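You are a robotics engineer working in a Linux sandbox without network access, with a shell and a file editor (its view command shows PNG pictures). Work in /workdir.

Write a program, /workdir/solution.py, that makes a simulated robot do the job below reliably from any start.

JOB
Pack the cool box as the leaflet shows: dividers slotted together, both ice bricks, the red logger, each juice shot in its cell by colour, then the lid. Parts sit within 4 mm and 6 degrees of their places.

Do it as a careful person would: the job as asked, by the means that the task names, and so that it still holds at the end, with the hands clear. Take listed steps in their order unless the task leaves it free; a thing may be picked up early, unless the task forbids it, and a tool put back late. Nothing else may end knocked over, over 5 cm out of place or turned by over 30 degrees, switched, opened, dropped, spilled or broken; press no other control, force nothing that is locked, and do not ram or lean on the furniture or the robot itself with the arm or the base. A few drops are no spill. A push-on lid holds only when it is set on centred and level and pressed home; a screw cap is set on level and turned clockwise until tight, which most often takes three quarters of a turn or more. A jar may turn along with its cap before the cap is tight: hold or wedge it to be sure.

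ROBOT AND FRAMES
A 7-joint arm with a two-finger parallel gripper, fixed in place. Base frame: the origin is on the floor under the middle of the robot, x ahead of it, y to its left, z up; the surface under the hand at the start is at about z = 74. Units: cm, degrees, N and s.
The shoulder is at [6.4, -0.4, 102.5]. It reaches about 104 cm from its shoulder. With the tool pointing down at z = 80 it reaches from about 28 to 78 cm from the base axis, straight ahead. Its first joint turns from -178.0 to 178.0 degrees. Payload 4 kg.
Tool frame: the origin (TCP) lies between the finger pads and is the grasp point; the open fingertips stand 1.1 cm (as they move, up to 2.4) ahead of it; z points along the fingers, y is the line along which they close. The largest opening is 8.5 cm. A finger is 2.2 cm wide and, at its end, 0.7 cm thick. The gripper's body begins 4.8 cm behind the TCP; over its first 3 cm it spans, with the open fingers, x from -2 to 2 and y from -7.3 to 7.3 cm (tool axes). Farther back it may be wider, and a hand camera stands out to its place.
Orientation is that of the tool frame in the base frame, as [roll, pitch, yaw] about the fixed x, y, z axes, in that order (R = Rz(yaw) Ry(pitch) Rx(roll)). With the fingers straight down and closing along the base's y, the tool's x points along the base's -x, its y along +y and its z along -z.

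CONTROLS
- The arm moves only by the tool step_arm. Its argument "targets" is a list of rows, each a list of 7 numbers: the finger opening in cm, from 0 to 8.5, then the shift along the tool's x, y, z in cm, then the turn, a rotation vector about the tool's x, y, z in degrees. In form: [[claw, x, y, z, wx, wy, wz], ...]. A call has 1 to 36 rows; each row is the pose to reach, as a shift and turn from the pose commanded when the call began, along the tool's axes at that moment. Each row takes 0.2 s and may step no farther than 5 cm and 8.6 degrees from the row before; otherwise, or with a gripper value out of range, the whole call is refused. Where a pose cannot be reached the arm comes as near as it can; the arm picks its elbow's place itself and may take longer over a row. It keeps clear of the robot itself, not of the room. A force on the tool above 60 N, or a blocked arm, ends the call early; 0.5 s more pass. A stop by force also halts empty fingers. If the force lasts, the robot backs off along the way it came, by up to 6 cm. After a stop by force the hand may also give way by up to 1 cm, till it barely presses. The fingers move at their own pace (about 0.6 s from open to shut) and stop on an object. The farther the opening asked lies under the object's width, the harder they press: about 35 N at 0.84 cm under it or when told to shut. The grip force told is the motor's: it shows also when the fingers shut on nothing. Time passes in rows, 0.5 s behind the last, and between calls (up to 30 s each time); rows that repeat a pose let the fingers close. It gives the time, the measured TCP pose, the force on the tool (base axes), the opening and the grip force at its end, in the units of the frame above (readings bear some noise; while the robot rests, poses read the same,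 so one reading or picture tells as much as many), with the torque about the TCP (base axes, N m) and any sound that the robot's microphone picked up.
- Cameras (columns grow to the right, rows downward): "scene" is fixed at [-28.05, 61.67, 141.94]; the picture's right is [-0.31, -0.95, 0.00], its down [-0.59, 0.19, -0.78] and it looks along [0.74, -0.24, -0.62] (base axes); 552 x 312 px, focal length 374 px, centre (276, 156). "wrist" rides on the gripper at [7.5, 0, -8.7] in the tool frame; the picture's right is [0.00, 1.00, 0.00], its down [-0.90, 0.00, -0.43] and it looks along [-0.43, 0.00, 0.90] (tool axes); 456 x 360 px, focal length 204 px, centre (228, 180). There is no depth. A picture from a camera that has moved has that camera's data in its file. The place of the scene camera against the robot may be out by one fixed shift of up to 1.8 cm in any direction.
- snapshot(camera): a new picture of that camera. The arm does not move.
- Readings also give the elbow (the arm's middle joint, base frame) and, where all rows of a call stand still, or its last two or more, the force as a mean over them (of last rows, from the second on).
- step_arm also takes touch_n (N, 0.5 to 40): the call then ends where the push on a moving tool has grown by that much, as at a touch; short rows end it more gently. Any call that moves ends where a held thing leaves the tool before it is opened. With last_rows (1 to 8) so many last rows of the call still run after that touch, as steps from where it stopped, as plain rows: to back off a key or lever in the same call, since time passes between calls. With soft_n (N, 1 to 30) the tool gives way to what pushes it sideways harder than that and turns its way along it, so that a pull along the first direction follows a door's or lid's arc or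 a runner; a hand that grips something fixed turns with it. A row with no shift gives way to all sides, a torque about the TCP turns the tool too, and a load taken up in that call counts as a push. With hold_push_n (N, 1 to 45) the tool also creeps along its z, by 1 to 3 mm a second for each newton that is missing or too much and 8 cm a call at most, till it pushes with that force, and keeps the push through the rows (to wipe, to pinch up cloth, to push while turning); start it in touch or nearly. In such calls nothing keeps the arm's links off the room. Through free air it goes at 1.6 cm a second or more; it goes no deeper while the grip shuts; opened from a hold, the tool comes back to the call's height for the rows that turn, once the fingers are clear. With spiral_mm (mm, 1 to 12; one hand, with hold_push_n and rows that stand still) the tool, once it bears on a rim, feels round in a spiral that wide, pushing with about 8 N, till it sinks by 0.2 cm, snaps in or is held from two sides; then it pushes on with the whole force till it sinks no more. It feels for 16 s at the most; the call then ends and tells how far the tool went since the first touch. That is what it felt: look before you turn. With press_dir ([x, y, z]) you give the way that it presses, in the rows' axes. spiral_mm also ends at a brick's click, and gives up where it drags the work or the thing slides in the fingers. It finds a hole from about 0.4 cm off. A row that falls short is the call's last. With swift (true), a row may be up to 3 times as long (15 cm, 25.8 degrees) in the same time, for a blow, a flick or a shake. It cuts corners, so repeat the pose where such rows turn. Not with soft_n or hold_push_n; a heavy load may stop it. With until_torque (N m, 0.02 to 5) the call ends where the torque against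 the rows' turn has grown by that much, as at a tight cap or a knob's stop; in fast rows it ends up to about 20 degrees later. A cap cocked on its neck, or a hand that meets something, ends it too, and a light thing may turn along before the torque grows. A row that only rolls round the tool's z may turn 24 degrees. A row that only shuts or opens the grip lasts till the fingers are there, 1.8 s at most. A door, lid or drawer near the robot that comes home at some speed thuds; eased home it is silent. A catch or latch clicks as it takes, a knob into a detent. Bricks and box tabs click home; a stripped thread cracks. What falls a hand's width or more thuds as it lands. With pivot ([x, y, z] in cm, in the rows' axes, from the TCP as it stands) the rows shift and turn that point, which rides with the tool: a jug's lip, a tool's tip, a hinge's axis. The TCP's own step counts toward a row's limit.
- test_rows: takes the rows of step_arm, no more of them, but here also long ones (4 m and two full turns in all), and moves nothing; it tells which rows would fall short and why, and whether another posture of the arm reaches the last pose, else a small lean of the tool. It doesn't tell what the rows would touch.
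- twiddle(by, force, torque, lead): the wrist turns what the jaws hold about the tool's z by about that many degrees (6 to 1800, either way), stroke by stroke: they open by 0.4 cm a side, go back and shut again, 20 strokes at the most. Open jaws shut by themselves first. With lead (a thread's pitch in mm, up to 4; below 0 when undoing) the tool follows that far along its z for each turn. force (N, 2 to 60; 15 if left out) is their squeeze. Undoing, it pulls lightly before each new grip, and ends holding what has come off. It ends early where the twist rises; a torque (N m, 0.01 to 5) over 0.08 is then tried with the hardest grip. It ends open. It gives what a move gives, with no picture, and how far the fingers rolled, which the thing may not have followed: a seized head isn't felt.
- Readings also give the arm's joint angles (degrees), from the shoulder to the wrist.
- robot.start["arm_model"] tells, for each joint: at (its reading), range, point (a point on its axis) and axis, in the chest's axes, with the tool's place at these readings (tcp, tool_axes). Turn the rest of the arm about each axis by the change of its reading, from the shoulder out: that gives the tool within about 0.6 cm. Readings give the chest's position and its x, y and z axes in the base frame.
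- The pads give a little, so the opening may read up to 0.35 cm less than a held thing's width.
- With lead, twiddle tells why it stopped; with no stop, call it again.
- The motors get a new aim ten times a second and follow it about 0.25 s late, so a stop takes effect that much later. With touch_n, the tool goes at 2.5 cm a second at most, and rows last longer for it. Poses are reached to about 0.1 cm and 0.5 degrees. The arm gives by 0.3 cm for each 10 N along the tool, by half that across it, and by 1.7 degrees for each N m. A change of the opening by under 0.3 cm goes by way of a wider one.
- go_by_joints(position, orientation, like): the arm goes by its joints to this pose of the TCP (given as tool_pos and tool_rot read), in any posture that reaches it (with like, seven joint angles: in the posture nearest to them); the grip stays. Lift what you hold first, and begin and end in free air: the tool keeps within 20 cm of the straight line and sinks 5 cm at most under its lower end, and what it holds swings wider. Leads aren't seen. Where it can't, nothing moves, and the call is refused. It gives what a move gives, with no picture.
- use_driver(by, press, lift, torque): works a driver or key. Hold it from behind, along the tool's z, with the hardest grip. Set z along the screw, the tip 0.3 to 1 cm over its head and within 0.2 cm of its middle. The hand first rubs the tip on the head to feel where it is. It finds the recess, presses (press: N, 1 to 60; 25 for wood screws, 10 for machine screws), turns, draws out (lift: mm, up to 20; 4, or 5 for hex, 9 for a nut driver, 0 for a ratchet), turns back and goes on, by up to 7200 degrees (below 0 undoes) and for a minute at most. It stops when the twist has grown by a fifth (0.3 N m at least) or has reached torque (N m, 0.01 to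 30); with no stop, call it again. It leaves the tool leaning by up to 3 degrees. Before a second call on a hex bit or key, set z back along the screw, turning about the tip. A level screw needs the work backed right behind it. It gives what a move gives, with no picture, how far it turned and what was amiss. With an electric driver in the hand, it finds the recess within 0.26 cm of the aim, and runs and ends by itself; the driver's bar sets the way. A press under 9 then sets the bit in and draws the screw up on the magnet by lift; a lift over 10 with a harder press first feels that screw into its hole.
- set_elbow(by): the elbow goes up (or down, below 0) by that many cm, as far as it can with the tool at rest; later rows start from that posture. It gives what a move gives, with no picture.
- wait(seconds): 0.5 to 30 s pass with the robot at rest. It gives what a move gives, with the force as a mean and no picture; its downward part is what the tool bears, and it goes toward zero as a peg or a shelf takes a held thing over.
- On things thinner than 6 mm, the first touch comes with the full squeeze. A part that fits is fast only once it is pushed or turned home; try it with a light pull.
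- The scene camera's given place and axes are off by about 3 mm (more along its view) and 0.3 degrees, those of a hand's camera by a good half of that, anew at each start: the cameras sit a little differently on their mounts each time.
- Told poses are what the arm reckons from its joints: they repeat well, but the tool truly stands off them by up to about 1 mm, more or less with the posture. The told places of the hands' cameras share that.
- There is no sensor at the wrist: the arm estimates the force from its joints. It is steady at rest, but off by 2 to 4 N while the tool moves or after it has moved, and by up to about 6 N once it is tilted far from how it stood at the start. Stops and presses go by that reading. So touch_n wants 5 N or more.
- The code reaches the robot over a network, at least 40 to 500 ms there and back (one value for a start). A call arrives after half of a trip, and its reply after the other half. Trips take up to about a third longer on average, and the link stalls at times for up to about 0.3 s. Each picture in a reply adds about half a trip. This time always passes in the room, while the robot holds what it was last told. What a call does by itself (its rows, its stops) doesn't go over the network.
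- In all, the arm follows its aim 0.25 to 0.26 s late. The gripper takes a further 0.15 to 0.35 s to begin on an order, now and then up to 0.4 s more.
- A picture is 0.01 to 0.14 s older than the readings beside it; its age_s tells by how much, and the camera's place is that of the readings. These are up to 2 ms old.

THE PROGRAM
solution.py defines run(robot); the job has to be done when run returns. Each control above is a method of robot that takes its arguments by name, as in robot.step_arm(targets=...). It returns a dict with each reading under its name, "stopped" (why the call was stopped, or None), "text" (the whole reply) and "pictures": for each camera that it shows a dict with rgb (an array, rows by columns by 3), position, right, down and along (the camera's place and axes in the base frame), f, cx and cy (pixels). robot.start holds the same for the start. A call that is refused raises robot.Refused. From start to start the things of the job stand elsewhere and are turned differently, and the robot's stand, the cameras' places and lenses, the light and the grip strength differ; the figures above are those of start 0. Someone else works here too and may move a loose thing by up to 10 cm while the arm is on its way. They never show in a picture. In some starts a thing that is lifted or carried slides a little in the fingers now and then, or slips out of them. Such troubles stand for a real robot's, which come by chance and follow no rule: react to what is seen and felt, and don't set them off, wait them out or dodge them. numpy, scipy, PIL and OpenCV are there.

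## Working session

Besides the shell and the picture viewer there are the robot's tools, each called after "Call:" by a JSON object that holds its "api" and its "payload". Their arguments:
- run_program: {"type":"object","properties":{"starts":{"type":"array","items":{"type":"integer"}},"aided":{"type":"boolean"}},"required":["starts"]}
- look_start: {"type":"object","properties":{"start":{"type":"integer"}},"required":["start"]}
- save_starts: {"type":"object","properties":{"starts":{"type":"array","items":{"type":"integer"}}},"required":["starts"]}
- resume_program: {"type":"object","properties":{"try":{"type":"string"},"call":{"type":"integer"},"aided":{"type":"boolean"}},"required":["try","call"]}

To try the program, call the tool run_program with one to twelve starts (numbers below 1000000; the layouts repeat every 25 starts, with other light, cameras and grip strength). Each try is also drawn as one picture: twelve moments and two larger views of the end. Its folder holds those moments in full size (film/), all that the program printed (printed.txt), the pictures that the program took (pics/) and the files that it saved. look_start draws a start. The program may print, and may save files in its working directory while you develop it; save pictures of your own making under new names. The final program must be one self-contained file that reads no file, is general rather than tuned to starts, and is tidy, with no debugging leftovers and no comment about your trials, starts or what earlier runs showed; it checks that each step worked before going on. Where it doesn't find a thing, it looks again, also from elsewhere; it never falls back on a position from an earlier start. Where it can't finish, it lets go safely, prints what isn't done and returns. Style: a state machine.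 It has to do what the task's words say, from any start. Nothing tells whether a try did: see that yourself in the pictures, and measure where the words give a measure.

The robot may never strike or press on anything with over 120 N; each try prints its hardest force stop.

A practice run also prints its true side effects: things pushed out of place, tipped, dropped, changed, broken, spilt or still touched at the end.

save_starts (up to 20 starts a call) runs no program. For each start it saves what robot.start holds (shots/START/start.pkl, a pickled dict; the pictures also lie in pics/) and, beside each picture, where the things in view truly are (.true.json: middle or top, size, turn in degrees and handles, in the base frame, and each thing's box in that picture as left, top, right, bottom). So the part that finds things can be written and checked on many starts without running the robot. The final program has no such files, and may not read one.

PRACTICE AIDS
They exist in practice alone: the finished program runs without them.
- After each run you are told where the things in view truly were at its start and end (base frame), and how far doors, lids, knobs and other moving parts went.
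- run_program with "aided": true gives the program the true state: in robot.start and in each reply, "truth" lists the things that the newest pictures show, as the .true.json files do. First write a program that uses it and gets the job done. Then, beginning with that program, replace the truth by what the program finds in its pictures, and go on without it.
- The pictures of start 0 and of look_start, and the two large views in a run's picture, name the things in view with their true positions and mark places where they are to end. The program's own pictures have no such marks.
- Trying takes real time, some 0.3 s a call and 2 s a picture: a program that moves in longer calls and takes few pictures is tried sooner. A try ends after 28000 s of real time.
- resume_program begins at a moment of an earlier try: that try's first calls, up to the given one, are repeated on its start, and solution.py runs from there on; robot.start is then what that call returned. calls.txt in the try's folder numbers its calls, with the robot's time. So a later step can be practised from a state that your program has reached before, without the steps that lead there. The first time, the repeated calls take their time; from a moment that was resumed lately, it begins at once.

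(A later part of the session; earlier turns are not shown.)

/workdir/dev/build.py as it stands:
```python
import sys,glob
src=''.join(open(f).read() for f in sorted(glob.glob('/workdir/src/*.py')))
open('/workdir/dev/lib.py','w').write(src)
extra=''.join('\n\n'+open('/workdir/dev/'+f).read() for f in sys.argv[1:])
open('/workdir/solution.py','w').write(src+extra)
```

```bash
cd /workdir; ls; ls src dev; cat dev/smoke.sh; wc -l src/*.py solution.py
```

```text
dev
pics
runs
shots
solution.py
src
start0
view
dev:
__pycache__
ba.pkl
base.py
before_tidy.py
build.py
c1.py
cal.pkl
cal1.py
cal2.py
cal3.py
clean_v1.py
col.py
d1.py
ed.py
f0.py
f1.py
f2.py
f3.py
f4.py
f5.py
f6.py
inj1.py
inj10.py
inj11.py
inj2.py
inj3.py
inj4.py
inj5.py
inj6.py
inj7.py
inj8.py
inj9.py
kin.py
lib.py
log.py
m1.py
m2.py
m3.py
m4.py
meas.py
mont.py
mt.py
p0.pkl
p1.py
p2.py
p3.py
p4.py
r1.py
r2.py
r3.py
r4.py
res.py
res1.py
sh.py
smoke.sh
src_v1
src_v2
src_v3
st1.py
st2.py
st3.py
st4.py
st5.py
st6.py
st7.py
st8.py
st9.py
t1.py
t2.py
t3.py
t4.py
t5.py
t6.py
t7.py
t8.py
u.py
u1.py
u2.py
u3.py
u4.py
u5.py
u6.py
u7.py
u8.py
u9.py
v1.py
w1.py
w10.py
w11.py
w2.py
w3.pkl
w3.py
w4.py
w5.py
w6.py
w7.py
w8.py
w9.py
x1.py
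x2.py
x3.py
x4.py

src:
a_geom.py
b_arm.py
c_parts.py
d_view.py
e_fit.py
f_plan.py
g_job.py
#!/bin/bash
# build with the given extra files and smoke-test
cd /workdir; python3 dev/build.py "$@" && python3 -c "import solution; print(len(solution.packing_list()),'steps')" && (python3 -m pyflakes solution.py 2>/dev/null; true)
    88 src/a_geom.py
   164 src/b_arm.py
   258 src/c_parts.py
   147 src/d_view.py
   152 src/e_fit.py
   209 src/f_plan.py
   589 src/g_job.py
  1727 solution.py
  3334 total
```

```bash
cd /workdir; cat src/g_job.py
```

```text
# ------------------------------------------------------------------ the state machine

CLEAR = TABLE + 18.5        # the empty hand travels with its TCP this high
HOVER = TABLE + 14.9        # and waits this high over what it is to take
CARRIED = TABLE + 14.8      # a small thing is carried with its lowest corner this high
LIKELY, SURE = 0.25, 0.33   # the least score of a search that is worth a closer look, and that is believed
TRIES = 12                  # so many setbacks are borne in one step


class State(enum.Enum):
    SURVEY = enum.auto()
    CHOOSE = enum.auto()
    LOCATE = enum.auto()
    AIM = enum.auto()
    DRAW = enum.auto()
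    PICK = enum.auto()
    CARRY = enum.auto()
    ALIGN = enum.auto()
    INSERT = enum.auto()
    PRESS = enum.auto()
    WITHDRAW = enum.auto()
    LEVEL = enum.auto()
    RELEASE = enum.auto()
    CHECK = enum.auto()
    RESEAT = enum.auto()
    INSPECT = enum.auto()
    FLATTEN = enum.auto()
    TAKE_UP = enum.auto()
    SET_UP = enum.auto()
    SIDLE = enum.auto()
    PUT_BACK = enum.auto()
    FINISH = enum.auto()
    END = enum.auto()


def raised(pose, height):
    return shift(z=max(0.0, height - pose[2, 3])) @ pose


def facing_pocket(views, box):
    """The box's frame, turned so that the logger's dark pocket lies at -x."""
    def brightness(pose, x, z):
        points = apply(pose, [[(x, y, z - RIM) for y in np.linspace(-1.2, 1.2, 5)]])
        return sum(np.log(sample(view.rgb.mean(axis=2), view.project(points)) + 5).mean() for view in views)

    poses = box.pose, box.pose @ turn(z=180.0)
    return Thing(BOX, max(poses, key=lambda pose: brightness(pose, -7.8, 7.5) - brightness(pose, -8.8, 6.6)), box.score)


class Packer:
    """Each state is the method of its name; it returns the state that comes next."""

    def __init__(self, robot):
        self.robot, self.arm, self.lens = robot, Arm(robot), Lens()
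        self.steps = packing_list()
        self.box = None
        self.things = []        # what stands outside the box
        self.thing = None       # the one in work, as it stood
        self.views = []         # the latest views of it
        self.planned = None     # the tool's pose in that thing's frame, as chosen
        self.grasp = None       # and as measured
        self.width = 0.0        # of the thing between the fingers
        self.tries = 0          # setbacks in this step
        self.failed = []        # the tool's poses in this step at which the fingers got nothing
        self.catches = 0        # how often the held thing caught on its way in
        self.pressed = False    # whether the lid has been pressed home since it was last taken

    def run(self):
        state = State.SURVEY
        while state is not State.END:
            state = self.enter(state)

    def enter(self, state):
        try:
            return getattr(self, state.name.lower())()
        except (self.robot.Refused, ValueError, cv2.error) as trouble:
            print(f"{state.name} was broken off: {trouble}")
            if state is State.FINISH:
                return State.END
            self.tries += 1
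            return State.FINISH if self.tries > TRIES + 1 else State.PUT_BACK if self.holds() else State.SURVEY

    def again(self, state):
        """Counts a setback. Returns the given state while tries are left, and the way out after that."""
        self.tries += 1
        if self.tries <= TRIES:
            return state
        return State.PUT_BACK if self.holds() else State.FINISH

    def seek(self):
        """The state in which to look for a thing that the fingers missed or lost."""
        if (np.abs(apply(inverse(self.box.pose) @ self.arm.pose, pads(0.0))[:2]) < INNER).all():
            return self.again(State.CHECK)
        return self.again(State.INSPECT if self.tries % 2 or self.on_rim else State.LOCATE)

    @property
    def step(self):
        return self.steps[0]

    @property
    def kinds(self):
        return dict.fromkeys(step.kind for step in self.steps)

    @property
    def due(self):
        """The steps that may come now: the juice shots go in any order."""
        return list(itertools.takewhile(lambda step: step.kind.round, self.steps)) or [self.step]

    @property
    def on_rim(self):
        return self.thing.middle[2] > TABLE + RIM - 1.5

    def known(self, kind):
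        return [thing for thing in self.things if thing.kind is kind]

    # ---- moving and looking

    def travel(self, pose, opening):
        """Takes the empty hand up, across and down to a pose."""
        arm = self.arm
        if arm.aim[2, 3] < CLEAR - 0.5:
            arm.move(raised(arm.aim, CLEAR))
        over = arm.lean(raised(pose, CLEAR))
        if arm.cramped():
            arm.unwind(raised(over, CLEAR + 10.0))
        return arm.follow(arm.way(arm.aim, over) + arm.way(over, pose), opening)

    def hover(self, thing, opening):
        self.travel(self.arm.lean(raised(thing.pose @ shift(z=5.0) @ self.planned, HOVER)), opening)

    def snap(self):
        picture = self.robot.snapshot(camera="wrist")["pictures"]["wrist"]
        return View(self.lens, picture, self.arm.pose, self.arm.width)

    def look_from(self, x, y, height=28.5, roll=0.0, tilt=20.0):
        place = np.array([x, y, TABLE + height])
        pose = tool_down(place, heading(place - self.arm.shoulder) + roll, tilt) @ shift(*-CAMERA_AT)
        self.travel(self.arm.lean(pose, place), OPEN)
        return self.snap()

    def ahead(self, bearing, distance):
        return apply(upright(*self.arm.shoulder, bearing), [distance, 0.0, 0.0])

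    def scan(self, views, middle, spread):
        """Adds views from high up, by their bearings, till they cover this fan. Each new try looks from other places."""
        now = heading(self.arm.aim[:3, 3] - self.arm.shoulder)
        bearings = [bearing for bearing in range(-96 + 12 * (self.tries % 2), 97, 24)
                    if abs(bearing - middle) <= spread and bearing not in views]
        for bearing in sorted(bearings, reverse=now > middle):
            x, y, _ = self.ahead(bearing, (47.0, 56.0, 51.0)[self.tries % 3])
            views[bearing] = self.look_from(x, y, 50.0, tilt=CAMERA_TILT)

    def follow_box(self, views):
        """Measures the box anew, also if it was moved. Returns whether it was seen."""
        box = fit_box(views, self.box)
        if box.score < 0.85:
            yaw = yaw_of(box.pose)
            found = search(views, BOX, self.box.place, 14.0, 0.25, (yaw - 60.0, yaw + 60.0))
            box = max([box] + [fit_box(views, other) for other in found], key=by_score)
        if box.score > 0.6:
            self.box = box
        return box.score > 0.6

    def forget(self, kind, centre, span):
        self.things = [thing for thing in self.things
                       if thing.kind is not kind or np.abs(thing.place - centre)[:2].max() > span]

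    def note(self, views, kind, centre, span, cell, least):
        """Replaces what was known of the things of a kind within a square."""
        self.forget(kind, centre, span - 3.0)
        avoid = [self.box] + (self.known(LONG_CARD) if kind is SHORT_CARD else [])
        wanted = sum(step.kind.name == kind.name for step in self.steps)
        found = [thing for thing in search(views, kind, centre, span, cell, most=wanted, avoid=avoid)
                 if thing.score > least * (1.5 if kind is LID else 1.0)]
        kept = [thing for thing in self.things if thing.kind is not kind or not any(map(thing.overlaps, found))]
        self.things = kept + found
        return found

    def find_packed(self, diagonal):
        """The thing of this step as it is seen in the box from the two ends of a diagonal, or None."""
        step, kind = self.step, self.step.kind
        aside = (4.5, 5.5, 6.5, 3.5)[self.tries % 4]
        spots = apply(self.box.pose, step.place[:3, 3] / 2 + np.outer([aside, -aside], [1.0, diagonal, 0.0]))
        views = [self.look_from(x, y, 35.0 if kind is LID else 31.0) for x, y, _ in spots]
        if kind is not LID:
            self.follow_box(views)
        place = self.box.pose @ step.place
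        yaw, span = yaw_of(place), 3.0 if kind is LID else 1.0
        seat = place[2, 3] - kind.height - kind.foot[0] - TABLE
        found = [thing for rise in (0.0, 0.8, 1.6, 3.0, 4.5, 6.0)
                 for thing in search(views, kind.packed, place[:3, 3], span, 0.12, (yaw - 9.0, yaw + 9.0), seat + rise)]
        best = max(found, key=by_score, default=None)
        if not best or best.score < (LIKELY if kind.card else SURE):
            return None
        thing = Thing(kind, upright(*best.place, yaw) if kind.round else best.pose)
        return fit(views, thing, [0.3, 0.3, 0.5, 0, 0, 0.0 if kind.round else 3.0], reaches=(2.5, 1.5, 1.5))

    # ---- carrying

    def plan_grasp(self, thing, opening):
        """Chooses how to take a thing. Returns the thing with its frame turned to suit that grasp."""
        _, yaw, self.planned = choose_grasp(self.arm, self.step, thing, opening, self.box, self.things, self.failed)
        return Thing(thing.kind, thing.pose @ turn(z=yaw))

    def holds(self):
        arm, leeway = self.arm, 0.2 if self.width < 1.0 else 0.45
        return arm.opening < arm.width and arm.squeeze > 1.0 and abs(arm.width - self.width) < leeway

    @property
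    def held(self):
        """The pose of the thing in the fingers."""
        return self.arm.pose @ inverse(self.grasp)

    @property
    def route(self):
        """The step's route. The lid's and the short dividers' are given for a robot at +x, +y and mirrored to suit."""
        sides = np.copysign(1.0, apply(inverse(self.box.pose), self.arm.shoulder))
        return np.array(self.step.route) * (sides if self.step.kind in (LID, SHORT_CARD) else 1.0)

    @property
    def carry_height(self):
        """How high the held thing's lowest corner travels: a long thing gets room to swing in the fingers."""
        return CARRIED + 0.27 * (self.step.kind.size[0] - 4.0)

    def tool_for(self, pose, pivot_height=0.0):
        """The tool's pose that brings the held thing to a pose, leaning it if the arm needs that."""
        return self.arm.lean(pose @ self.grasp, apply(pose, [0.0, 0.0, pivot_height - self.step.kind.height]))

    def over_all(self, tool):
        """The tool's pose, lifted till the hand and the held thing clear everything."""
        points = np.concatenate([hand_points(OPEN), apply(inverse(self.grasp), self.step.kind.corners)])
        for _ in range(3):
            tool = self.arm.lean(tool)
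            tool = shift(z=max(0.0, self.carry_height - apply(tool, points)[:, 2].min())) @ tool
        return tool

    def bring(self, tool):
        """Lifts the held thing straight up, and takes it across and down to where the tool has this pose."""
        arm = self.arm
        start = arm.aim @ inverse(self.grasp)
        rise = max(0.0, self.carry_height + self.step.kind.height - start[2, 3])
        lift = [self.tool_for(shift(z=z) @ start) for z in (0.4, 1.2, *np.arange(2.5, 30.0, 2.5)) if z < rise]
        lift.append(self.tool_for(shift(z=rise) @ start))
        across = [self.over_all(pose) for pose in arm.line(lift[-1], self.over_all(tool), 3.0)]
        return arm.follow(lift + across + arm.way(across[-1], tool))

    def set_on(self, pose, force):
        """Lowers the held thing slowly onto what is under it at about this pose."""
        heights = np.arange(self.held[2, 3] - pose[2, 3], -1.5, -0.33)
        self.arm.follow([self.tool_for(shift(z=z) @ pose) for z in heights], touch_n=force)

    def on_route(self, offset):
        """The tool's pose that holds the thing at this offset from its place."""
        x, y, yaw = self.step.nudges[self.catches]
        pose = self.box.pose @ shift(x, y) @ shift(*offset) @ self.step.place @ turn(z=yaw)
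        return self.tool_for(pose, max(0.0, self.step.gate - offset[2]))

    def height_left(self, tool):
        """How high over its place the held thing is with the tool in this pose."""
        return (tool @ inverse(self.grasp))[2, 3] - (self.box.pose @ self.step.place)[2, 3]

    def measure_grasp(self, view):
        """Finds how the thing lies in the fingers, also if it has slid down or swung. Returns how well that fits."""
        step, pivot = self.step, pads(view.opening)
        play, foot = np.array(step.play), shift(z=-step.kind.height)

        def fitted(grasp, spreads, reaches):
            pose = view.tool @ inverse(grasp)
            frame = pose @ upright(*apply(grasp, pivot), swing_and_yaw(grasp)[1])
            return fit([view], Thing(step.kind, pose), spreads, frame, reaches, step.kind.contours + step.kind.held)

        best = fitted(self.grasp, play, (4.0, 2.5, 1.5, 1.5))
        if best.score < 0.85:
            slides = {0.0, 1.5 * play[2], 3.0 * play[2]}
            swings = (-2.0 * play[4], 0.0, 2.0 * play[4]) if play[4] > 1.5 else (0.0,)
            slipped = [shift(z=slide) @ self.planned @ turn_about(pivot, [0.0, swing, 0.0])
                       for slide in slides for swing in swings]
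            rival = max((fitted(grasp, 2 * play, (10.0, 6.0, 4.0, 2.5, 1.5, 1.5)) for grasp in slipped), key=by_score)
            best = rival if rival.score > max(0.65, best.score + 0.15) else best
        if best.score > 0.4 and (self.catches or gap(self.held @ foot, best.pose @ foot)[0] > step.doubt):
            self.grasp = inverse(best.pose) @ view.tool
        return best.score

    def sees_box(self, view):
        """Measures the box past the held thing."""
        view.hide(apply(self.held, self.step.kind.corners), 4)
        return self.follow_box([view])

    def let_go(self):
        arm = self.arm
        thing = Thing(self.step.kind, arm.aim @ inverse(self.grasp))
        arm.grip(self.step.loose + self.width - self.step.width)
        arm.move(shift(*3.5 * (UP if thing.lies else thing.pose[:3, 2])) @ arm.aim, step=1.2)

    # ---- the states

    def survey(self):
        """Finds the box and all that is still to be packed."""
        views = {}
        bearing = heading((self.box.place if self.box else self.arm.aim[:3, 3]) - self.arm.shoulder)
        for spread in (36.0, 60.0, 96.0):
            self.scan(views, bearing, spread)
            if not self.box:
                self.lens.balance(views.values())
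                calibrate(self.lens, list(views.values()))
            boxes = search(list(views.values()), BOX, self.ahead(bearing, 20.0), 75.0, 0.4)
            if boxes and boxes[0].score > 0.45:
                break
        else:
            return self.again(State.SURVEY)
        box = boxes[0]
        self.scan(views, heading(box.place - self.arm.shoulder), 58.0 if self.tries < 2 else 76.0)
        views = list(views.values())
        close = [self.look_from(*box.place[:2], 32.0, roll) for roll in ((0.0,) if self.box else (75.0, 0.0, -75.0))]
        box = fit_box(close, box)
        if not self.box:
            calibrate(self.lens, views + close, box)
            self.box = facing_pocket(close, fit_box(close, box))
        else:
            self.box = Thing(BOX, box.pose @ turn(z=180.0 * (gap(box.pose, self.box.pose)[1] > 90.0)), box.score)
        self.things = []
        for kind in [*self.kinds, *([self.step.kind.lying] if self.tries and self.step.kind.gaps else [])]:
            self.note(views, kind, self.box.place, 55.0, 0.25, LIKELY)
        return State.CHOOSE

    def choose(self):
        """Takes up the next step of the leaflet, with the thing that was seen best; what has fallen over comes last."""
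        if not self.steps:
            return State.FINISH
        self.steps[:len(self.due)] = sorted(self.due, key=lambda step: not self.known(step.kind))
        things = self.known(self.step.kind) or self.known(self.step.kind.lying)
        if not things:
            return self.again(State.CHECK if self.tries % 3 == 1 else State.SURVEY)
        self.thing = max(things, key=by_score)
        return State.LOCATE if self.thing.kind is self.step.kind else State.INSPECT

    def locate(self):
        """Looks at the thing from straight above, following it if it was moved."""
        for _ in range(3):
            expected = self.thing.place
            self.views = [self.look_from(*expected[:2])]
            found = self.note(self.views, self.step.kind, expected, 14.0, 0.16, SURE)
            if not found:
                break
            self.thing = min(found, key=lambda thing: np.linalg.norm(thing.place - expected))
            if np.linalg.norm(self.thing.place - expected) < 2.5:
                return State.AIM
        return self.again(State.INSPECT)

    def aim(self):
        """Brings the hand over the thing and measures it from there."""
        self.forget(self.step.kind, self.thing.place, 1.5)
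        thing = self.plan_grasp(self.thing, self.step.opening)
        pick = thing.pose @ self.planned
        if thing.kind is LID and gap(pick, self.arm.lean(pick))[1] > (9.0 if len(self.failed) < 2 else 2.0):
            return self.again(State.DRAW)
        self.hover(thing, OPEN)
        view = self.snap()
        spreads = [0.5, 0.5, thing.kind.foot[1], 0, 0, 0.0 if thing.kind.round else 4.0]
        self.thing = fit([*self.views, view], thing, spreads, reaches=(7.0, 4.0, 2.5, 1.5, 1.5))
        if fit([view], self.thing, [0.05, 0.05, 0, 0, 0, 0.3], reaches=(1.5,)).score < 0.25:
            return self.seek()
        self.arm.grip(self.step.opening)
        return State.PICK

    def draw(self):
        """Draws the lid nearer by its handle where it stands too far off for a square grasp."""
        arm = self.arm
        hook, pull = choose_hook(arm, self.thing)
        self.travel(arm.lean(raised(hook, HOVER)), 0.0)
        arm.move(hook, step=0.45, touch_n=7.0)
        if gap(arm.pose, hook)[0] < 0.6:
            arm.move(shift(*pull) @ hook, step=0.45, touch_n=9.0)
        arm.move(shift(*4.0 * UP - 0.1 * pull) @ arm.aim, step=1.2)
        return State.LOCATE

    def pick(self):
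        """Goes down round the thing, feeling for anything in the way, and grips it."""
        arm, opening, start = self.arm, self.arm.opening, self.arm.aim
        self.width = self.step.width
        tips = [0.0, 0.0, tip_ahead(self.width)]
        target = self.thing.pose @ self.planned
        target = arm.lean(target, apply(target, tips))
        near = shift(*self.thing.pose[:3, 2] * (1.0 - apply(self.planned, tips)[2])) @ target
        if arm.follow(arm.way(arm.aim, near, 1.0), touch_n=12.0):
            trim = 0.7 * (apply(near, tips) - apply(arm.pose, tips))
            arm.follow(arm.way(arm.aim, shift(*trim) @ target, 0.45), touch_n=9.0)
        if gap(arm.pose, target)[0] < 0.6:
            arm.grip(0.0)
        if not self.holds():
            self.failed.append(target)
            arm.grip(opening)
            arm.move(start, step=1.5)
            return self.seek()
        miss = inverse(self.thing.pose @ self.planned) @ arm.pose
        x, _, z = apply(miss, tips) - tips
        self.grasp = self.planned @ shift(x, 0.0, z) @ turn_about(tips, [0.0, rotation_vector(miss)[1], 0.0])
        self.catches, self.pressed = 0, False
        return State.CARRY

    def carry(self):
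        """Takes the thing to the beginning of its route."""
        arrived = self.bring(self.on_route(self.route[0]))
        if not self.holds():
            return self.seek()
        return State.ALIGN if arrived else self.again(State.CARRY)

    def align(self):
        """Measures the thing in the fingers and the box under it in one picture."""
        view, before = self.snap(), self.box
        score = self.measure_grasp(view)
        if self.step.kind is LID and score < 0.7:
            return State.PUT_BACK
        if not self.sees_box(view):
            self.arm.move(shift(z=15.0) @ self.arm.aim)
            return self.again(State.CARRY) if self.sees_box(self.snap()) else State.PUT_BACK
        moved, turned = gap(before.pose, self.box.pose)
        if self.step.kind is LID and moved < 0.8 and turned < 3.0:
            self.box = before   # the little that shows beside the lid only tells that the box has stayed
        return self.again(State.CARRY) if moved > 1.5 else State.INSERT

    def insert(self):
        """Lowers the thing gently along its route, till it is there or catches."""
        arm, step, route = self.arm, self.step, self.route
        bottom = apply(inverse(self.grasp), [0.0, 0.0, -step.kind.height])
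        arm.move(self.on_route(route[0]))
        for start, end in zip(route, route[1:]):
            trim = np.clip(apply(arm.aim, bottom) - apply(arm.pose, bottom), -0.2, 0.2) * [0.7, 0.7, 0.0]
            offsets = np.linspace(start, end, math.ceil(np.linalg.norm(end - start) / 0.33) + 1)[1:]
            if not arm.follow([shift(*trim) @ self.on_route(offset) for offset in offsets], touch_n=7.5):
                break
        if not self.holds():
            return self.seek()
        if self.height_left(arm.pose) > step.seated:
            return State.WITHDRAW
        return State.PRESS if step.kind is LID else State.RELEASE

    def press(self):
        """Presses the lid home, and feels whether it goes down all the way."""
        self.pressed = self.height_left(self.arm.press(20.0)) < 0.3
        return State.RELEASE if self.pressed else State.WITHDRAW

    def withdraw(self):
        """Takes a thing that caught back up along its route, for another try."""
        lowest = min(self.height_left(self.arm.pose) + 0.3, self.route[0, 2] - 0.1)
        self.arm.follow([self.on_route(offset) for offset in self.route[::-1] if offset[2] > lowest])
        if not self.holds():
            return self.seek()
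        if self.catches + 1 == len(self.step.nudges):
            return State.PUT_BACK
        self.catches += 1
        return State.LEVEL if self.step.kind.card else State.ALIGN

    def level(self):
        """Presses a divider's edge on the rim to set it square: the camera sees it edge on and can't tell its slant."""
        arm, step = self.arm, self.step
        wall = apply(step.place, [0.0, 1.0, 0.0]) - step.place[:3, 3]
        rests = [self.box.pose @ upright(*(side * wall * WALLS)[:2], step.kind.height, yaw_of(step.place))
                 for side in (1, -1)]
        rest = min(rests, key=lambda pose: strain(arm, pose @ self.grasp))
        arm.move(shift(z=3.0) @ arm.aim)
        arm.move(self.tool_for(shift(z=4.0) @ rest))
        self.set_on(rest, 12.0)
        tool = arm.press(10.0)
        held = tool @ inverse(self.grasp)
        held = held @ turn_about(apply(self.grasp, pads(step.width)), [0.0, math.degrees(math.asin(held[2, 0])), 0.0])
        sunk = apply(held, [0.0, 0.0, -step.kind.height])[2] - self.box.place[2]
        if abs(sunk) < 2.0:
            self.grasp = inverse(held @ shift(z=-sunk)) @ tool
        return State.CARRY

    def release(self):
        """Lets go of the thing in its place."""
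        self.let_go()
        return State.CHECK

    def check(self):
        """Looks whether the thing sits in its place."""
        thing = self.find_packed(1.0) or self.find_packed(-1.0)
        if not thing:
            return self.again(State.SURVEY)
        self.thing = thing
        miss = inverse(self.box.pose @ self.step.place) @ thing.pose
        beside, over = np.array(self.step.limits) * (1.0 if self.tries < 2 else 1.25)
        loose = self.step.kind is LID and not self.pressed
        if loose or math.hypot(*miss[:2, 3]) > beside or miss[2, 3] > over or abs(yaw_of(miss)) > 5.0:
            return self.again(State.RESEAT)
        self.steps.pop(0)
        self.tries, self.failed = 0, []
        return State.CHOOSE

    def reseat(self):
        """Brings the hand over a thing that sits badly in the box, to take it out and set it in anew."""
        self.hover(self.thing, self.step.loose)
        return State.PICK

    def inspect(self):
        """Looks all round a thing that isn't as it should be, to tell how it stands or lies."""
        kind, centre, on_rim = self.step.kind, self.thing.middle, self.on_rim
        frame = upright(*centre, heading(centre - self.arm.shoulder))
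        spots = apply(frame, [(-9, 0, 0), (0, 9, 0), (4, 0, 0), (0, -9, 0)])
        self.views = [self.look_from(x, y, max(28.5, self.thing.place[2] - TABLE + 20.0)) for x, y, _ in spots]
        for other in self.kinds:
            self.note(self.views, other, centre, 14.0, 0.2, SURE)
        rises = np.array([-1.2, 0.0, 1.2]) + RIM * on_rim
        thing = find_askew(self.views, kind, centre, rises, [] if on_rim else [self.box])
        if not on_rim and (not thing or thing.lies):
            self.forget(kind, centre, 9.0)
            if thing and any(self.known(step.kind) for step in self.due):
                return self.again(State.CHOOSE)
        self.forget(kind.lying, centre, 9.0)
        if not thing:
            return self.again(State.CHOOSE)
        self.thing = thing
        if not thing.lies:
            return State.AIM
        if kind.card and on_rim:
            return State.SIDLE
        return State.FLATTEN if kind.card and thing.propped else State.TAKE_UP

    def flatten(self):
        """Tips a divider that is propped on the rack level with one finger, and shoves it on top with the other."""
        arm = self.arm
        target, shove = choose_lever(arm, self.thing, [self.box, *self.things])
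        self.travel(arm.lean(raised(target, HOVER)), LEVER)
        arm.move(target, step=0.45, touch_n=7.0)
        if gap(arm.pose, target)[0] < 0.4:
            arm.move(shift(*shove) @ target, step=0.3, touch_n=7.0)
        return self.again(State.INSPECT)

    def take_up(self):
        """Takes hold of a fallen thing. A divider is held by its edges, and so only just firmly enough."""
        arm = self.arm
        self.follow_box([self.look_from(*self.box.place[:2], 32.0)])
        self.width, target = choose_hold(arm, self.thing, [self.box, *self.things], self.tries)
        self.travel(arm.lean(raised(target, HOVER)), self.width + 1.1)
        arm.move(target, step=0.45, touch_n=7.0)
        if gap(arm.pose, target)[0] < 1.5:
            for opening in (self.width - 0.15, self.width - 0.46) if self.step.kind.card else (0.0,):
                if arm.follow([arm.aim] * 3, opening) and arm.squeeze > 2.0:
                    break
        if not self.holds():
            arm.grip(self.width + 1.1)
            return self.again(State.INSPECT)
        self.grasp = inverse(self.thing.pose) @ arm.pose
        return State.SET_UP

    def set_up(self):
        """Puts the fallen thing on the box's rim, where the fingers can take it by its top."""
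        rest = choose_rest(self.arm, self.step, self.grasp, self.box, self.things)
        arrived = self.bring(self.tool_for(shift(z=3.0) @ rest))
        if not self.holds():
            return self.again(State.INSPECT)
        if not arrived:
            return State.PUT_BACK
        self.set_on(rest, 6.0)
        self.let_go()
        self.thing = Thing(self.step.kind, rest)
        self.arm.move(raised(self.arm.aim, rest[2, 3] + 12.0))
        return State.INSPECT

    def sidle(self):
        """Brings the hand from the side to the top edge of a divider that lies on the rim."""
        self.thing = self.plan_grasp(tipped(self.thing), WIDE)
        self.hover(self.thing, WIDE)
        return State.PICK

    def put_back(self):
        """Sets the held thing down where it stood."""
        self.bring(self.over_all(self.tool_for(self.thing.pose)))
        self.set_on(self.thing.pose, 7.5)
        self.let_go()
        self.tries += 3
        return self.again(State.SURVEY)

    def finish(self):
        """Tells how the job stands and takes the hand clear."""
        if self.steps:
            print("Not done:", ", ".join(step.kind.name for step in self.steps))
        else:
            print("The cool box is packed and shut.")
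        self.arm.move(raised(self.arm.aim, TABLE + 32.0))
        return State.END


def run(robot):
    Packer(robot).run()
```

```bash
cd /workdir; cat dev/res1.py; dev/smoke.sh log.py; tail -5 solution.py
```

```text
RESUME=('054_start466',376)
16 steps
    except Exception:
        both(traceback.format_exc()[-700:])
    finally:
        both('notes',*[n for n in notes if 'slid0' not in n][:45],'| t',S.get('t'),'calls',S['n'],'fmax',round(S.get('fmax',0)))
        pickle.dump(dict(start={k:v for k,v in Spy.start.items() if k!='pictures'},recs=recs,cps=cps),open('data.pkl','wb'))
```

Call:
{"api": "run_program", "payload": {"starts": [475,483,484,485,486,487,488,489,490,491,492,493], "aided": true}}

```text
start 475: the program ran to its end; ended at 688 s after 383 calls; force stops 0; side effects: none; picture: runs/057_start475/film.png
truly, at the start (base frame, cm): white cool box middle [47.2, 42.0, 79.7], turned -114.0 degrees; white foam lid middle [40.3, 75.5, 76.1], turned -53.0 degrees; long card divider middle [24.7, 59.9, 77.9], turned -38.0 degrees; short card divider middle [18.0, 60.7, 77.9], turned -38.0 degrees; short card divider middle [27.0, 53.6, 77.9], turned -38.0 degrees; short card divider middle [15.8, 57.8, 77.9], turned -38.0 degrees; red temperature logger middle [27.8, 47.4, 78.9], turned 32.0 degrees; blue ice brick middle [70.7, 28.0, 78.8], turned -45.0 degrees; blue ice brick middle [75.0, 32.2, 78.8], turned -45.0 degrees; orange juice shot middle [63.5, 24.7, 78.6], turned -45.0 degrees; green juice shot middle [54.4, 23.6, 78.6], turned -8.0 degrees; green juice shot middle [67.5, 20.8, 78.6], turned 29.0 degrees; orange juice shot middle [66.3, 11.7, 78.6], turned 66.0 degrees; purple juice shot middle [58.4, 19.7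, 78.6], turned 103.0 degrees; orange juice shot middle [62.4, 15.7, 78.6], turned 140.0 degrees; orange juice shot middle [59.5, 28.7, 78.6], turned 177.0 degrees
truly, at the end (base frame, cm): white cool box middle [47.2, 42.0, 79.7], turned -114.0 degrees; white foam lid middle [47.2, 41.9, 86.8], turned -114.0 degrees; black divider rack middle [22.5, 57.1, 75.1], turned -38.0 degrees
The cool box is packed and shut.
notes final n14 pos(0.18, 0, 11) ang(0.11, 0, 0) press0.29>0.08 | t 687.7 calls 383 fmax 22

start 483: the program ran to its end; ended at 744 s after 381 calls; force stops 0; side effects: none; picture: runs/057_start483/film.png
truly, at the start (base frame, cm): white cool box middle [57.3, 42.9, 79.7], turned 28.0 degrees; white foam lid middle [40.4, 61.6, 76.1], turned 54.0 degrees; long card divider middle [22.9, 51.0, 77.9], turned -48.0 degrees; short card divider middle [16.4, 52.9, 77.9], turned -48.0 degrees; short card divider middle [24.0, 44.4, 77.9], turned -48.0 degrees; short card divider middle [13.7, 50.5, 77.9], turned -48.0 degrees; red temperature logger middle [32.9, 35.2, 78.1], turned 93.0 degrees; blue ice brick middle [70.7, 20.9, 78.8], turned -45.0 degrees; blue ice brick middle [75.0, 25.2, 78.8], turned -45.0 degrees; orange juice shot middle [63.5, 17.7, 78.6], turned -45.0 degrees; green juice shot middle [54.4, 16.5, 78.6], turned -8.0 degrees; green juice shot middle [66.6, 8.9, 78.6], turned 2.0 degrees; orange juice shot middle [77.9, -5.1, 78.2], turned -6.0 degrees; purple juice shot middle [58.4, 12.6, 78.6], turned 103.0 degrees; orange juice shot middle [57.7, 2.8, 78.2], turned -52.0 degrees; orange juice shot middle [60.2, 23.1, 78.6], turned -108.0 degrees
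truly, at the end (base frame, cm): white cool box middle [57.7, 43.0, 79.7], turned 28.0 degrees; white foam lid middle [57.7, 42.9, 86.8], turned 28.0 degrees; grey cold tray middle [67.3, 17.5, 74.8], turned -45.0 degrees
The cool box is packed and shut.
notes final n14 pos(0.3, 0, 12) ang(0.1, 1, 0) press0.09>0.04 | t 743.9 calls 381 fmax 22

start 484: the program ran to its end; ended at 734 s after 388 calls; force stops 0; side effects: none; picture: runs/057_start484/film.png
truly, at the start (base frame, cm): white cool box middle [54.9, 46.6, 79.7], turned 49.0 degrees; white foam lid middle [39.4, 69.1, 76.1], turned -51.0 degrees; long card divider middle [23.3, 58.0, 77.9], turned -44.0 degrees; short card divider middle [16.7, 59.3, 77.9], turned -44.0 degrees; short card divider middle [24.9, 51.4, 77.9], turned -44.0 degrees; short card divider middle [14.2, 56.7, 77.9], turned -44.0 degrees; red temperature logger middle [34.2, 41.8, 78.1], turned 95.0 degrees; blue ice brick middle [70.7, 28.0, 78.8], turned -45.0 degrees; blue ice brick middle [75.0, 32.2, 78.8], turned -45.0 degrees; orange juice shot middle [66.1, 25.7, 78.6], turned 63.0 degrees; green juice shot middle [50.8, 17.5, 78.2], turned 8.0 degrees; green juice shot middle [68.2, 18.2, 78.6], turned -37.0 degrees; orange juice shot middle [65.3, 10.4, 78.6], turned 114.0 degrees; purple juice shot middle [58.4, 19.7, 78.6], turned 103.0 degrees; orange juice shot middle [60.0, 6.5, 78.2], turned 16.0 degrees; orange juice shot middle [59.5, 28.7, 78.6], turned 177.0 degrees
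truly, at the end (base frame, cm): white cool box middle [55.1, 46.7, 79.7], turned 49.0 degrees; white foam lid middle [55.0, 46.7, 86.8], turned -131.0 degrees; grey cold tray middle [67.3, 24.6, 74.8], turned -45.0 degrees; cool box leaflet middle [74.2, 69.2, 87.3], turned -53.0 degrees
The cool box is packed and shut.
notes final n14 pos(0.13, 0, 14) ang(0.1, 3, 2) press0.04>-0.02 | t 734.1 calls 388 fmax 25

start 485: the program ran to its end; ended at 862 s after 399 calls; force stops 0; side effects: none; picture: runs/057_start485/film.png
truly, at the start (base frame, cm): white cool box middle [57.7, 50.0, 79.7], turned 35.0 degrees; white foam lid middle [45.7, 75.1, 76.1], turned 117.0 degrees; long card divider middle [28.3, 60.1, 77.9], turned -48.0 degrees; short card divider middle [21.8, 62.0, 77.9], turned -48.0 degrees; short card divider middle [29.4, 53.5, 77.9], turned -48.0 degrees; short card divider middle [19.1, 59.6, 77.9], turned -48.0 degrees; red temperature logger middle [40.5, 39.2, 78.1], turned -55.0 degrees; blue ice brick middle [74.2, 31.5, 78.8], turned -45.0 degrees; blue ice brick middle [78.5, 35.8, 78.8], turned -45.0 degrees; orange juice shot middle [67.0, 28.3, 78.6], turned -45.0 degrees; green juice shot middle [48.1, 34.5, 78.2], turned -59.0 degrees; green juice shot middle [71.0, 24.3, 78.6], turned 29.0 degrees; orange juice shot middle [71.2, 14.9, 78.6], turned -160.0 degrees; purple juice shot middle [54.6, 19.8, 78.2], turned -121.0 degrees; orange juice shot middle [61.2, 13.5, 78.2], turned -164.0 degrees; orange juice shot middle [63.1, 32.2, 78.6], turned 177.0 degrees
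truly, at the end (base frame, cm): white cool box middle [57.9, 50.2, 79.7], turned 36.0 degrees; white foam lid middle [57.8, 50.2, 86.8], turned 36.0 degrees; grey cold tray middle [70.9, 28.1, 74.8], turned -45.0 degrees
The cool box is packed and shut.
notes 4:CHECK>RESEAT@132 final n14 pos(0.15, 1, 5) ang(0.13, 2, 2) press0.16>0.16 | t 862.1 calls 399 fmax 21

start 486: the program ran to its end; ended at 766 s after 415 calls; force stops 0; side effects: none; picture: runs/057_start486/film.png
truly, at the start (base frame, cm): white cool box middle [55.5, 39.3, 79.7], turned 45.0 degrees; white foam lid middle [38.2, 65.9, 76.1], turned 58.0 degrees; long card divider middle [28.0, 50.4, 77.9], turned -39.0 degrees; short card divider middle [21.3, 51.2, 77.9], turned -39.0 degrees; short card divider middle [30.2, 44.0, 77.9], turned -39.0 degrees; short card divider middle [19.1, 48.4, 77.9], turned -39.0 degrees; red temperature logger middle [32.1, 29.6, 78.1], turned 116.0 degrees; blue ice brick middle [70.7, 20.9, 78.8], turned -45.0 degrees; blue ice brick middle [75.0, 25.2, 78.8], turned -45.0 degrees; orange juice shot middle [63.5, 17.7, 78.6], turned -45.0 degrees; green juice shot middle [40.3, 23.3, 78.2], turned -61.0 degrees; green juice shot middle [67.5, 13.7, 78.6], turned 29.0 degrees; orange juice shot middle [60.4, -0.1, 78.2], turned 6.0 degrees; purple juice shot middle [58.4, 12.6, 78.6], turned 103.0 degrees; orange juice shot middle [63.4, 7.0, 78.6], turned -156.0 degrees; orange juice shot middle [59.4, 22.5, 78.6], turned 17.0 degrees
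truly, at the end (base frame, cm): white cool box middle [56.4, 40.0, 79.7], turned 45.0 degrees; white foam lid middle [56.4, 39.9, 86.8], turned 45.0 degrees; grey cold tray middle [67.3, 17.5, 74.8], turned -45.0 degrees; black divider rack middle [25.7, 47.6, 75.1], turned -39.0 degrees
The cool box is packed and shut.
notes 3:catch2.9 3:SHOVED  box 1.0 9:CARRY>LOCATE@251 (now 0.7 off, tilt 0) 14:moved3 final n14 pos(0.17, 0, 11) ang(0.03, 1, 1) press0.07>0.03 | t 766.1 calls 415 fmax 24

start 487: the program ran to its end; ended at 718 s after 385 calls; force stops 0; side effects: none; picture: runs/057_start487/film.png
truly, at the start (base frame, cm): white cool box middle [48.4, 37.5, 79.7], turned 45.0 degrees; white foam lid middle [36.6, 59.5, 76.1], turned 149.0 degrees; long card divider middle [17.5, 50.7, 77.9], turned -34.0 degrees; short card divider middle [10.8, 50.9, 77.9], turned -34.0 degrees; short card divider middle [20.3, 44.6, 77.9], turned -34.0 degrees; short card divider middle [8.8, 47.9, 77.9], turned -34.0 degrees; red temperature logger middle [30.3, 33.5, 78.1], turned -14.0 degrees; blue ice brick middle [63.6, 20.9, 78.8], turned -45.0 degrees; blue ice brick middle [67.9, 25.2, 78.8], turned -45.0 degrees; orange juice shot middle [56.4, 17.7, 78.6], turned -45.0 degrees; green juice shot middle [48.6, 19.1, 78.6], turned -115.0 degrees; green juice shot middle [60.4, 13.7, 78.6], turned 29.0 degrees; orange juice shot middle [61.5, -4.6, 78.2], turned -120.0 degrees; purple juice shot middle [45.3, 7.4, 78.2], turned -154.0 degrees; orange juice shot middle [52.1, 1.5, 78.2], turned 29.0 degrees; orange juice shot middle [53.5, 24.4, 78.6], turned 131.0 degrees
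truly, at the end (base frame, cm): white cool box middle [48.6, 37.6, 79.7], turned 45.0 degrees; white foam lid middle [48.5, 37.6, 86.8], turned 45.0 degrees; grey cold tray middle [60.2, 17.5, 74.8], turned -45.0 degrees
The cool box is packed and shut.
notes 13:moved2 final n14 pos(0.29, 0, 7) ang(0.08, 1, 3) press0.01>-0.04 | t 717.9 calls 385 fmax 24

start 488: the program ran to its end; ended at 802 s after 425 calls; force stops 0; side effects: none; picture: runs/057_start488/film.png
truly, at the start (base frame, cm): white cool box middle [53.4, 51.4, 79.7], turned 54.0 degrees; white foam lid middle [37.3, 72.9, 76.1], turned -3.0 degrees; long card divider middle [20.1, 62.1, 77.9], turned -42.0 degrees; short card divider middle [13.4, 63.3, 77.9], turned -42.0 degrees; short card divider middle [21.9, 55.6, 77.9], turned -42.0 degrees; short card divider middle [11.0, 60.6, 77.9], turned -42.0 degrees; red temperature logger middle [35.6, 42.5, 78.1], turned 39.0 degrees; blue ice brick middle [66.8, 30.5, 78.8], turned -45.0 degrees; blue ice brick middle [71.0, 34.8, 78.8], turned -45.0 degrees; orange juice shot middle [59.6, 27.2, 78.6], turned -45.0 degrees; green juice shot middle [50.6, 26.0, 78.6], turned -8.0 degrees; green juice shot middle [63.6, 23.3, 78.6], turned 29.0 degrees; orange juice shot middle [77.3, 8.0, 78.2], turned 135.0 degrees; purple juice shot middle [54.6, 22.1, 78.6], turned 103.0 degrees; orange juice shot middle [61.7, 16.0, 78.6], turned -59.0 degrees; orange juice shot middle [55.6, 31.1, 78.6], turned 177.0 degrees
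truly, at the end (base frame, cm): white cool box middle [53.5, 51.6, 79.7], turned 54.0 degrees; white foam lid middle [53.4, 51.5, 86.8], turned 54.0 degrees; grey cold tray middle [63.4, 27.1, 74.8], turned -45.0 degrees
The cool box is packed and shut.
notes 1:slid1.3/-1 6:CARRY>LOCATE@170 (now 0.1 off, tilt 0) final n14 pos(0.26, 0, 12) ang(0.06, 1, 1) 15:CARRY>LOCATE@378 (now 0.9 off, tilt 0) 15:CARRY>INSPECT@388 15:INSPECT>AIM@398 press0.11>0.09 (now 27.2 off, tilt 0) | t 802.4 calls 425 fmax 24

start 489: the program ran to its end; ended at 787 s after 418 calls; force stops 0; side effects: none; picture: runs/057_start489/film.png
truly, at the start (base frame, cm): white cool box middle [58.4, 50.4, 79.7], turned 46.0 degrees; white foam lid middle [38.0, 67.6, 76.1], turned 152.0 degrees; long card divider middle [22.7, 57.7, 77.9], turned -41.0 degrees; short card divider middle [16.0, 58.7, 77.9], turned -41.0 degrees; short card divider middle [24.7, 51.3, 77.9], turned -41.0 degrees; short card divider middle [13.7, 56.0, 77.9], turned -41.0 degrees; red temperature logger middle [41.8, 40.9, 78.1], turned 82.0 degrees; blue ice brick middle [71.2, 27.8, 78.8], turned -44.0 degrees; blue ice brick middle [75.4, 32.1, 78.8], turned -44.0 degrees; orange juice shot middle [64.1, 24.4, 78.6], turned -44.0 degrees; green juice shot middle [45.7, 27.5, 78.2], turned 90.0 degrees; green juice shot middle [68.1, 20.5, 78.6], turned 30.0 degrees; orange juice shot middle [76.9, 9.9, 78.2], turned -134.0 degrees; purple juice shot middle [59.1, 19.2, 78.6], turned 104.0 degrees; orange juice shot middle [55.5, 13.6, 78.2], turned -130.0 degrees; orange juice shot middle [60.0, 28.3, 78.6], turned 178.0 degrees
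truly, at the end (base frame, cm): white cool box middle [58.5, 50.3, 79.7], turned 46.0 degrees; white foam lid middle [58.4, 50.3, 86.8], turned 46.0 degrees; grey cold tray middle [67.9, 24.3, 74.8], turned -44.0 degrees
The cool box is packed and shut.
notes 4:CHECK>RESEAT@132 5:CHECK>RESEAT@173 14:moved2 final n14 pos(0.21, 0, 4) ang(0.04, 3, 2) press0.13>-0.01 | t 786.7 calls 418 fmax 24

start 490: the program ran to its end; ended at 729 s after 385 calls; force stops 0; side effects: none; picture: runs/057_start490/film.png
truly, at the start (base frame, cm): white cool box middle [50.0, 35.3, 79.7], turned 44.0 degrees; white foam lid middle [40.6, 59.6, 76.1], turned -143.0 degrees; long card divider middle [21.9, 48.2, 77.9], turned -45.0 degrees; short card divider middle [15.3, 49.6, 77.9], turned -45.0 degrees; short card divider middle [23.4, 41.6, 77.9], turned -45.0 degrees; red temperature logger middle [17.1, 36.0, 78.1], turned -115.0 degrees; blue ice brick middle [67.2, 17.4, 78.8], turned -45.0 degrees; blue ice brick middle [71.4, 21.6, 78.8], turned -45.0 degrees; orange juice shot middle [60.0, 14.1, 78.6], turned -45.0 degrees; green juice shot middle [46.7, 6.4, 78.2], turned 106.0 degrees; green juice shot middle [63.9, 10.2, 78.6], turned 29.0 degrees; orange juice shot middle [65.1, -4.3, 78.2], turned 35.0 degrees; purple juice shot middle [54.9, 9.1, 78.6], turned 103.0 degrees; orange juice shot middle [58.8, 5.1, 78.6], turned 140.0 degrees; orange juice shot middle [56.0, 18.1, 78.6], turned 177.0 degrees; purple juice shot middle [67.9, 6.2, 78.6], turned -146.0 degrees
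truly, at the end (base frame, cm): white cool box middle [50.5, 35.8, 79.7], turned 44.0 degrees; white foam lid middle [50.5, 35.9, 86.8], turned -136.0 degrees; grey cold tray middle [63.8, 14.0, 74.8], turned -45.0 degrees
The cool box is packed and shut.
notes final n14 pos(0.21, 0, 13) ang(0.12, 1, 1) press0.22>0.20 | t 729.0 calls 385 fmax 21

start 491: the program ran to its end; ended at 743 s after 393 calls; force stops 0; side effects: none; picture: runs/057_start491/film.png
truly, at the start (base frame, cm): white cool box middle [44.4, 55.3, 79.7], turned 48.0 degrees; white foam lid middle [27.6, 83.0, 76.1], turned 30.0 degrees; long card divider middle [13.9, 68.2, 77.9], turned -42.0 degrees; short card divider middle [7.3, 69.3, 77.9], turned -42.0 degrees; short card divider middle [15.8, 61.7, 77.9], turned -42.0 degrees; short card divider middle [4.9, 66.7, 77.9], turned -42.0 degrees; red temperature logger middle [28.1, 46.9, 78.1], turned -167.0 degrees; blue ice brick middle [60.1, 38.6, 78.8], turned -45.0 degrees; blue ice brick middle [64.3, 42.9, 78.8], turned -45.0 degrees; orange juice shot middle [52.9, 35.4, 78.6], turned -45.0 degrees; green juice shot middle [43.8, 34.2, 78.6], turned -8.0 degrees; green juice shot middle [60.5, 31.5, 78.6], turned -105.0 degrees; orange juice shot middle [63.6, 15.7, 78.2], turned 74.0 degrees; purple juice shot middle [47.8, 30.3, 78.6], turned 103.0 degrees; orange juice shot middle [51.8, 26.3, 78.6], turned 140.0 degrees; orange juice shot middle [49.7, 41.6, 78.6], turned -141.0 degrees
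truly, at the end (base frame, cm): white cool box middle [44.6, 55.6, 79.7], turned 48.0 degrees; white foam lid middle [44.6, 55.6, 86.8], turned 48.0 degrees; grey cold tray middle [56.7, 35.2, 74.8], turned -45.0 degrees
The cool box is packed and shut.
notes final n14 pos(0.17, 0, 11) ang(0.02, 1, 2) press0.40>0.38 press0.34>0.29 | t 742.5 calls 393 fmax 23

start 492: the program ran to its end; ended at 802 s after 384 calls; force stops 0; side effects: none; picture: runs/057_start492/film.png
truly, at the start (base frame, cm): white cool box middle [58.9, 46.8, 79.7], turned 60.0 degrees; white foam lid middle [40.5, 68.1, 76.1], turned -122.0 degrees; long card divider middle [28.8, 52.4, 77.9], turned -41.0 degrees; short card divider middle [22.1, 53.5, 77.9], turned -41.0 degrees; short card divider middle [30.7, 46.0, 77.9], turned -41.0 degrees; short card divider middle [19.8, 50.7, 77.9], turned -41.0 degrees; red temperature logger middle [44.4, 36.7, 78.1], turned 95.0 degrees; blue ice brick middle [74.2, 24.5, 78.8], turned -45.0 degrees; blue ice brick middle [78.5, 28.7, 78.8], turned -45.0 degrees; orange juice shot middle [67.0, 21.2, 78.6], turned -45.0 degrees; green juice shot middle [42.3, 30.3, 78.2], turned -27.0 degrees; green juice shot middle [71.0, 17.3, 78.6], turned 29.0 degrees; orange juice shot middle [62.9, 3.8, 78.2], turned 33.0 degrees; purple juice shot middle [59.7, 17.3, 78.6], turned -120.0 degrees; orange juice shot middle [58.6, 9.7, 78.2], turned 87.0 degrees; orange juice shot middle [63.1, 25.2, 78.6], turned 177.0 degrees
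truly, at the end (base frame, cm): white cool box middle [59.2, 47.0, 79.7], turned 60.0 degrees; white foam lid middle [59.2, 46.9, 86.8], turned -120.0 degrees; grey cold tray middle [70.9, 21.1, 74.8], turned -45.0 degrees
The cool box is packed and shut.
notes final n14 pos(0.21, 1, 2) ang(0.21, 1, 2) press0.06>0.04 | t 801.8 calls 384 fmax 23

start 493: the program ran to its end; ended at 696 s after 381 calls; force stops 0; side effects: none; picture: runs/057_start493/film.png
truly, at the start (base frame, cm): white cool box middle [39.4, 40.8, 79.7], turned 133.0 degrees; white foam lid middle [30.3, 69.7, 76.1], turned -43.0 degrees; long card divider middle [17.8, 60.0, 77.9], turned -46.0 degrees; short card divider middle [11.2, 61.6, 77.9], turned -46.0 degrees; short card divider middle [19.2, 53.5, 77.9], turned -46.0 degrees; short card divider middle [8.7, 59.1, 77.9], turned -46.0 degrees; red temperature logger middle [13.5, 46.8, 78.1], turned 150.0 degrees; blue ice brick middle [63.6, 28.0, 78.8], turned -45.0 degrees; blue ice brick middle [67.9, 32.2, 78.8], turned -45.0 degrees; orange juice shot middle [56.4, 24.7, 78.6], turned -45.0 degrees; green juice shot middle [47.4, 23.6, 78.6], turned -8.0 degrees; green juice shot middle [60.4, 20.8, 78.6], turned 29.0 degrees; orange juice shot middle [55.3, 5.2, 78.2], turned 99.0 degrees; purple juice shot middle [51.3, 19.7, 78.6], turned 103.0 degrees; orange juice shot middle [47.7, 12.6, 78.2], turned -63.0 degrees; orange juice shot middle [52.5, 28.7, 78.6], turned 177.0 degrees
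truly, at the end (base frame, cm): white cool box middle [39.5, 41.0, 79.7], turned 133.0 degrees; white foam lid middle [39.5, 41.0, 86.8], turned -47.0 degrees; grey cold tray middle [60.2, 24.6, 74.8], turned -45.0 degrees
The cool box is packed and shut.
notes final n14 pos(0.25, 0, 11) ang(0.09, 1, 3) press0.04>0.00 | t 696.1 calls 381 fmax 27
```

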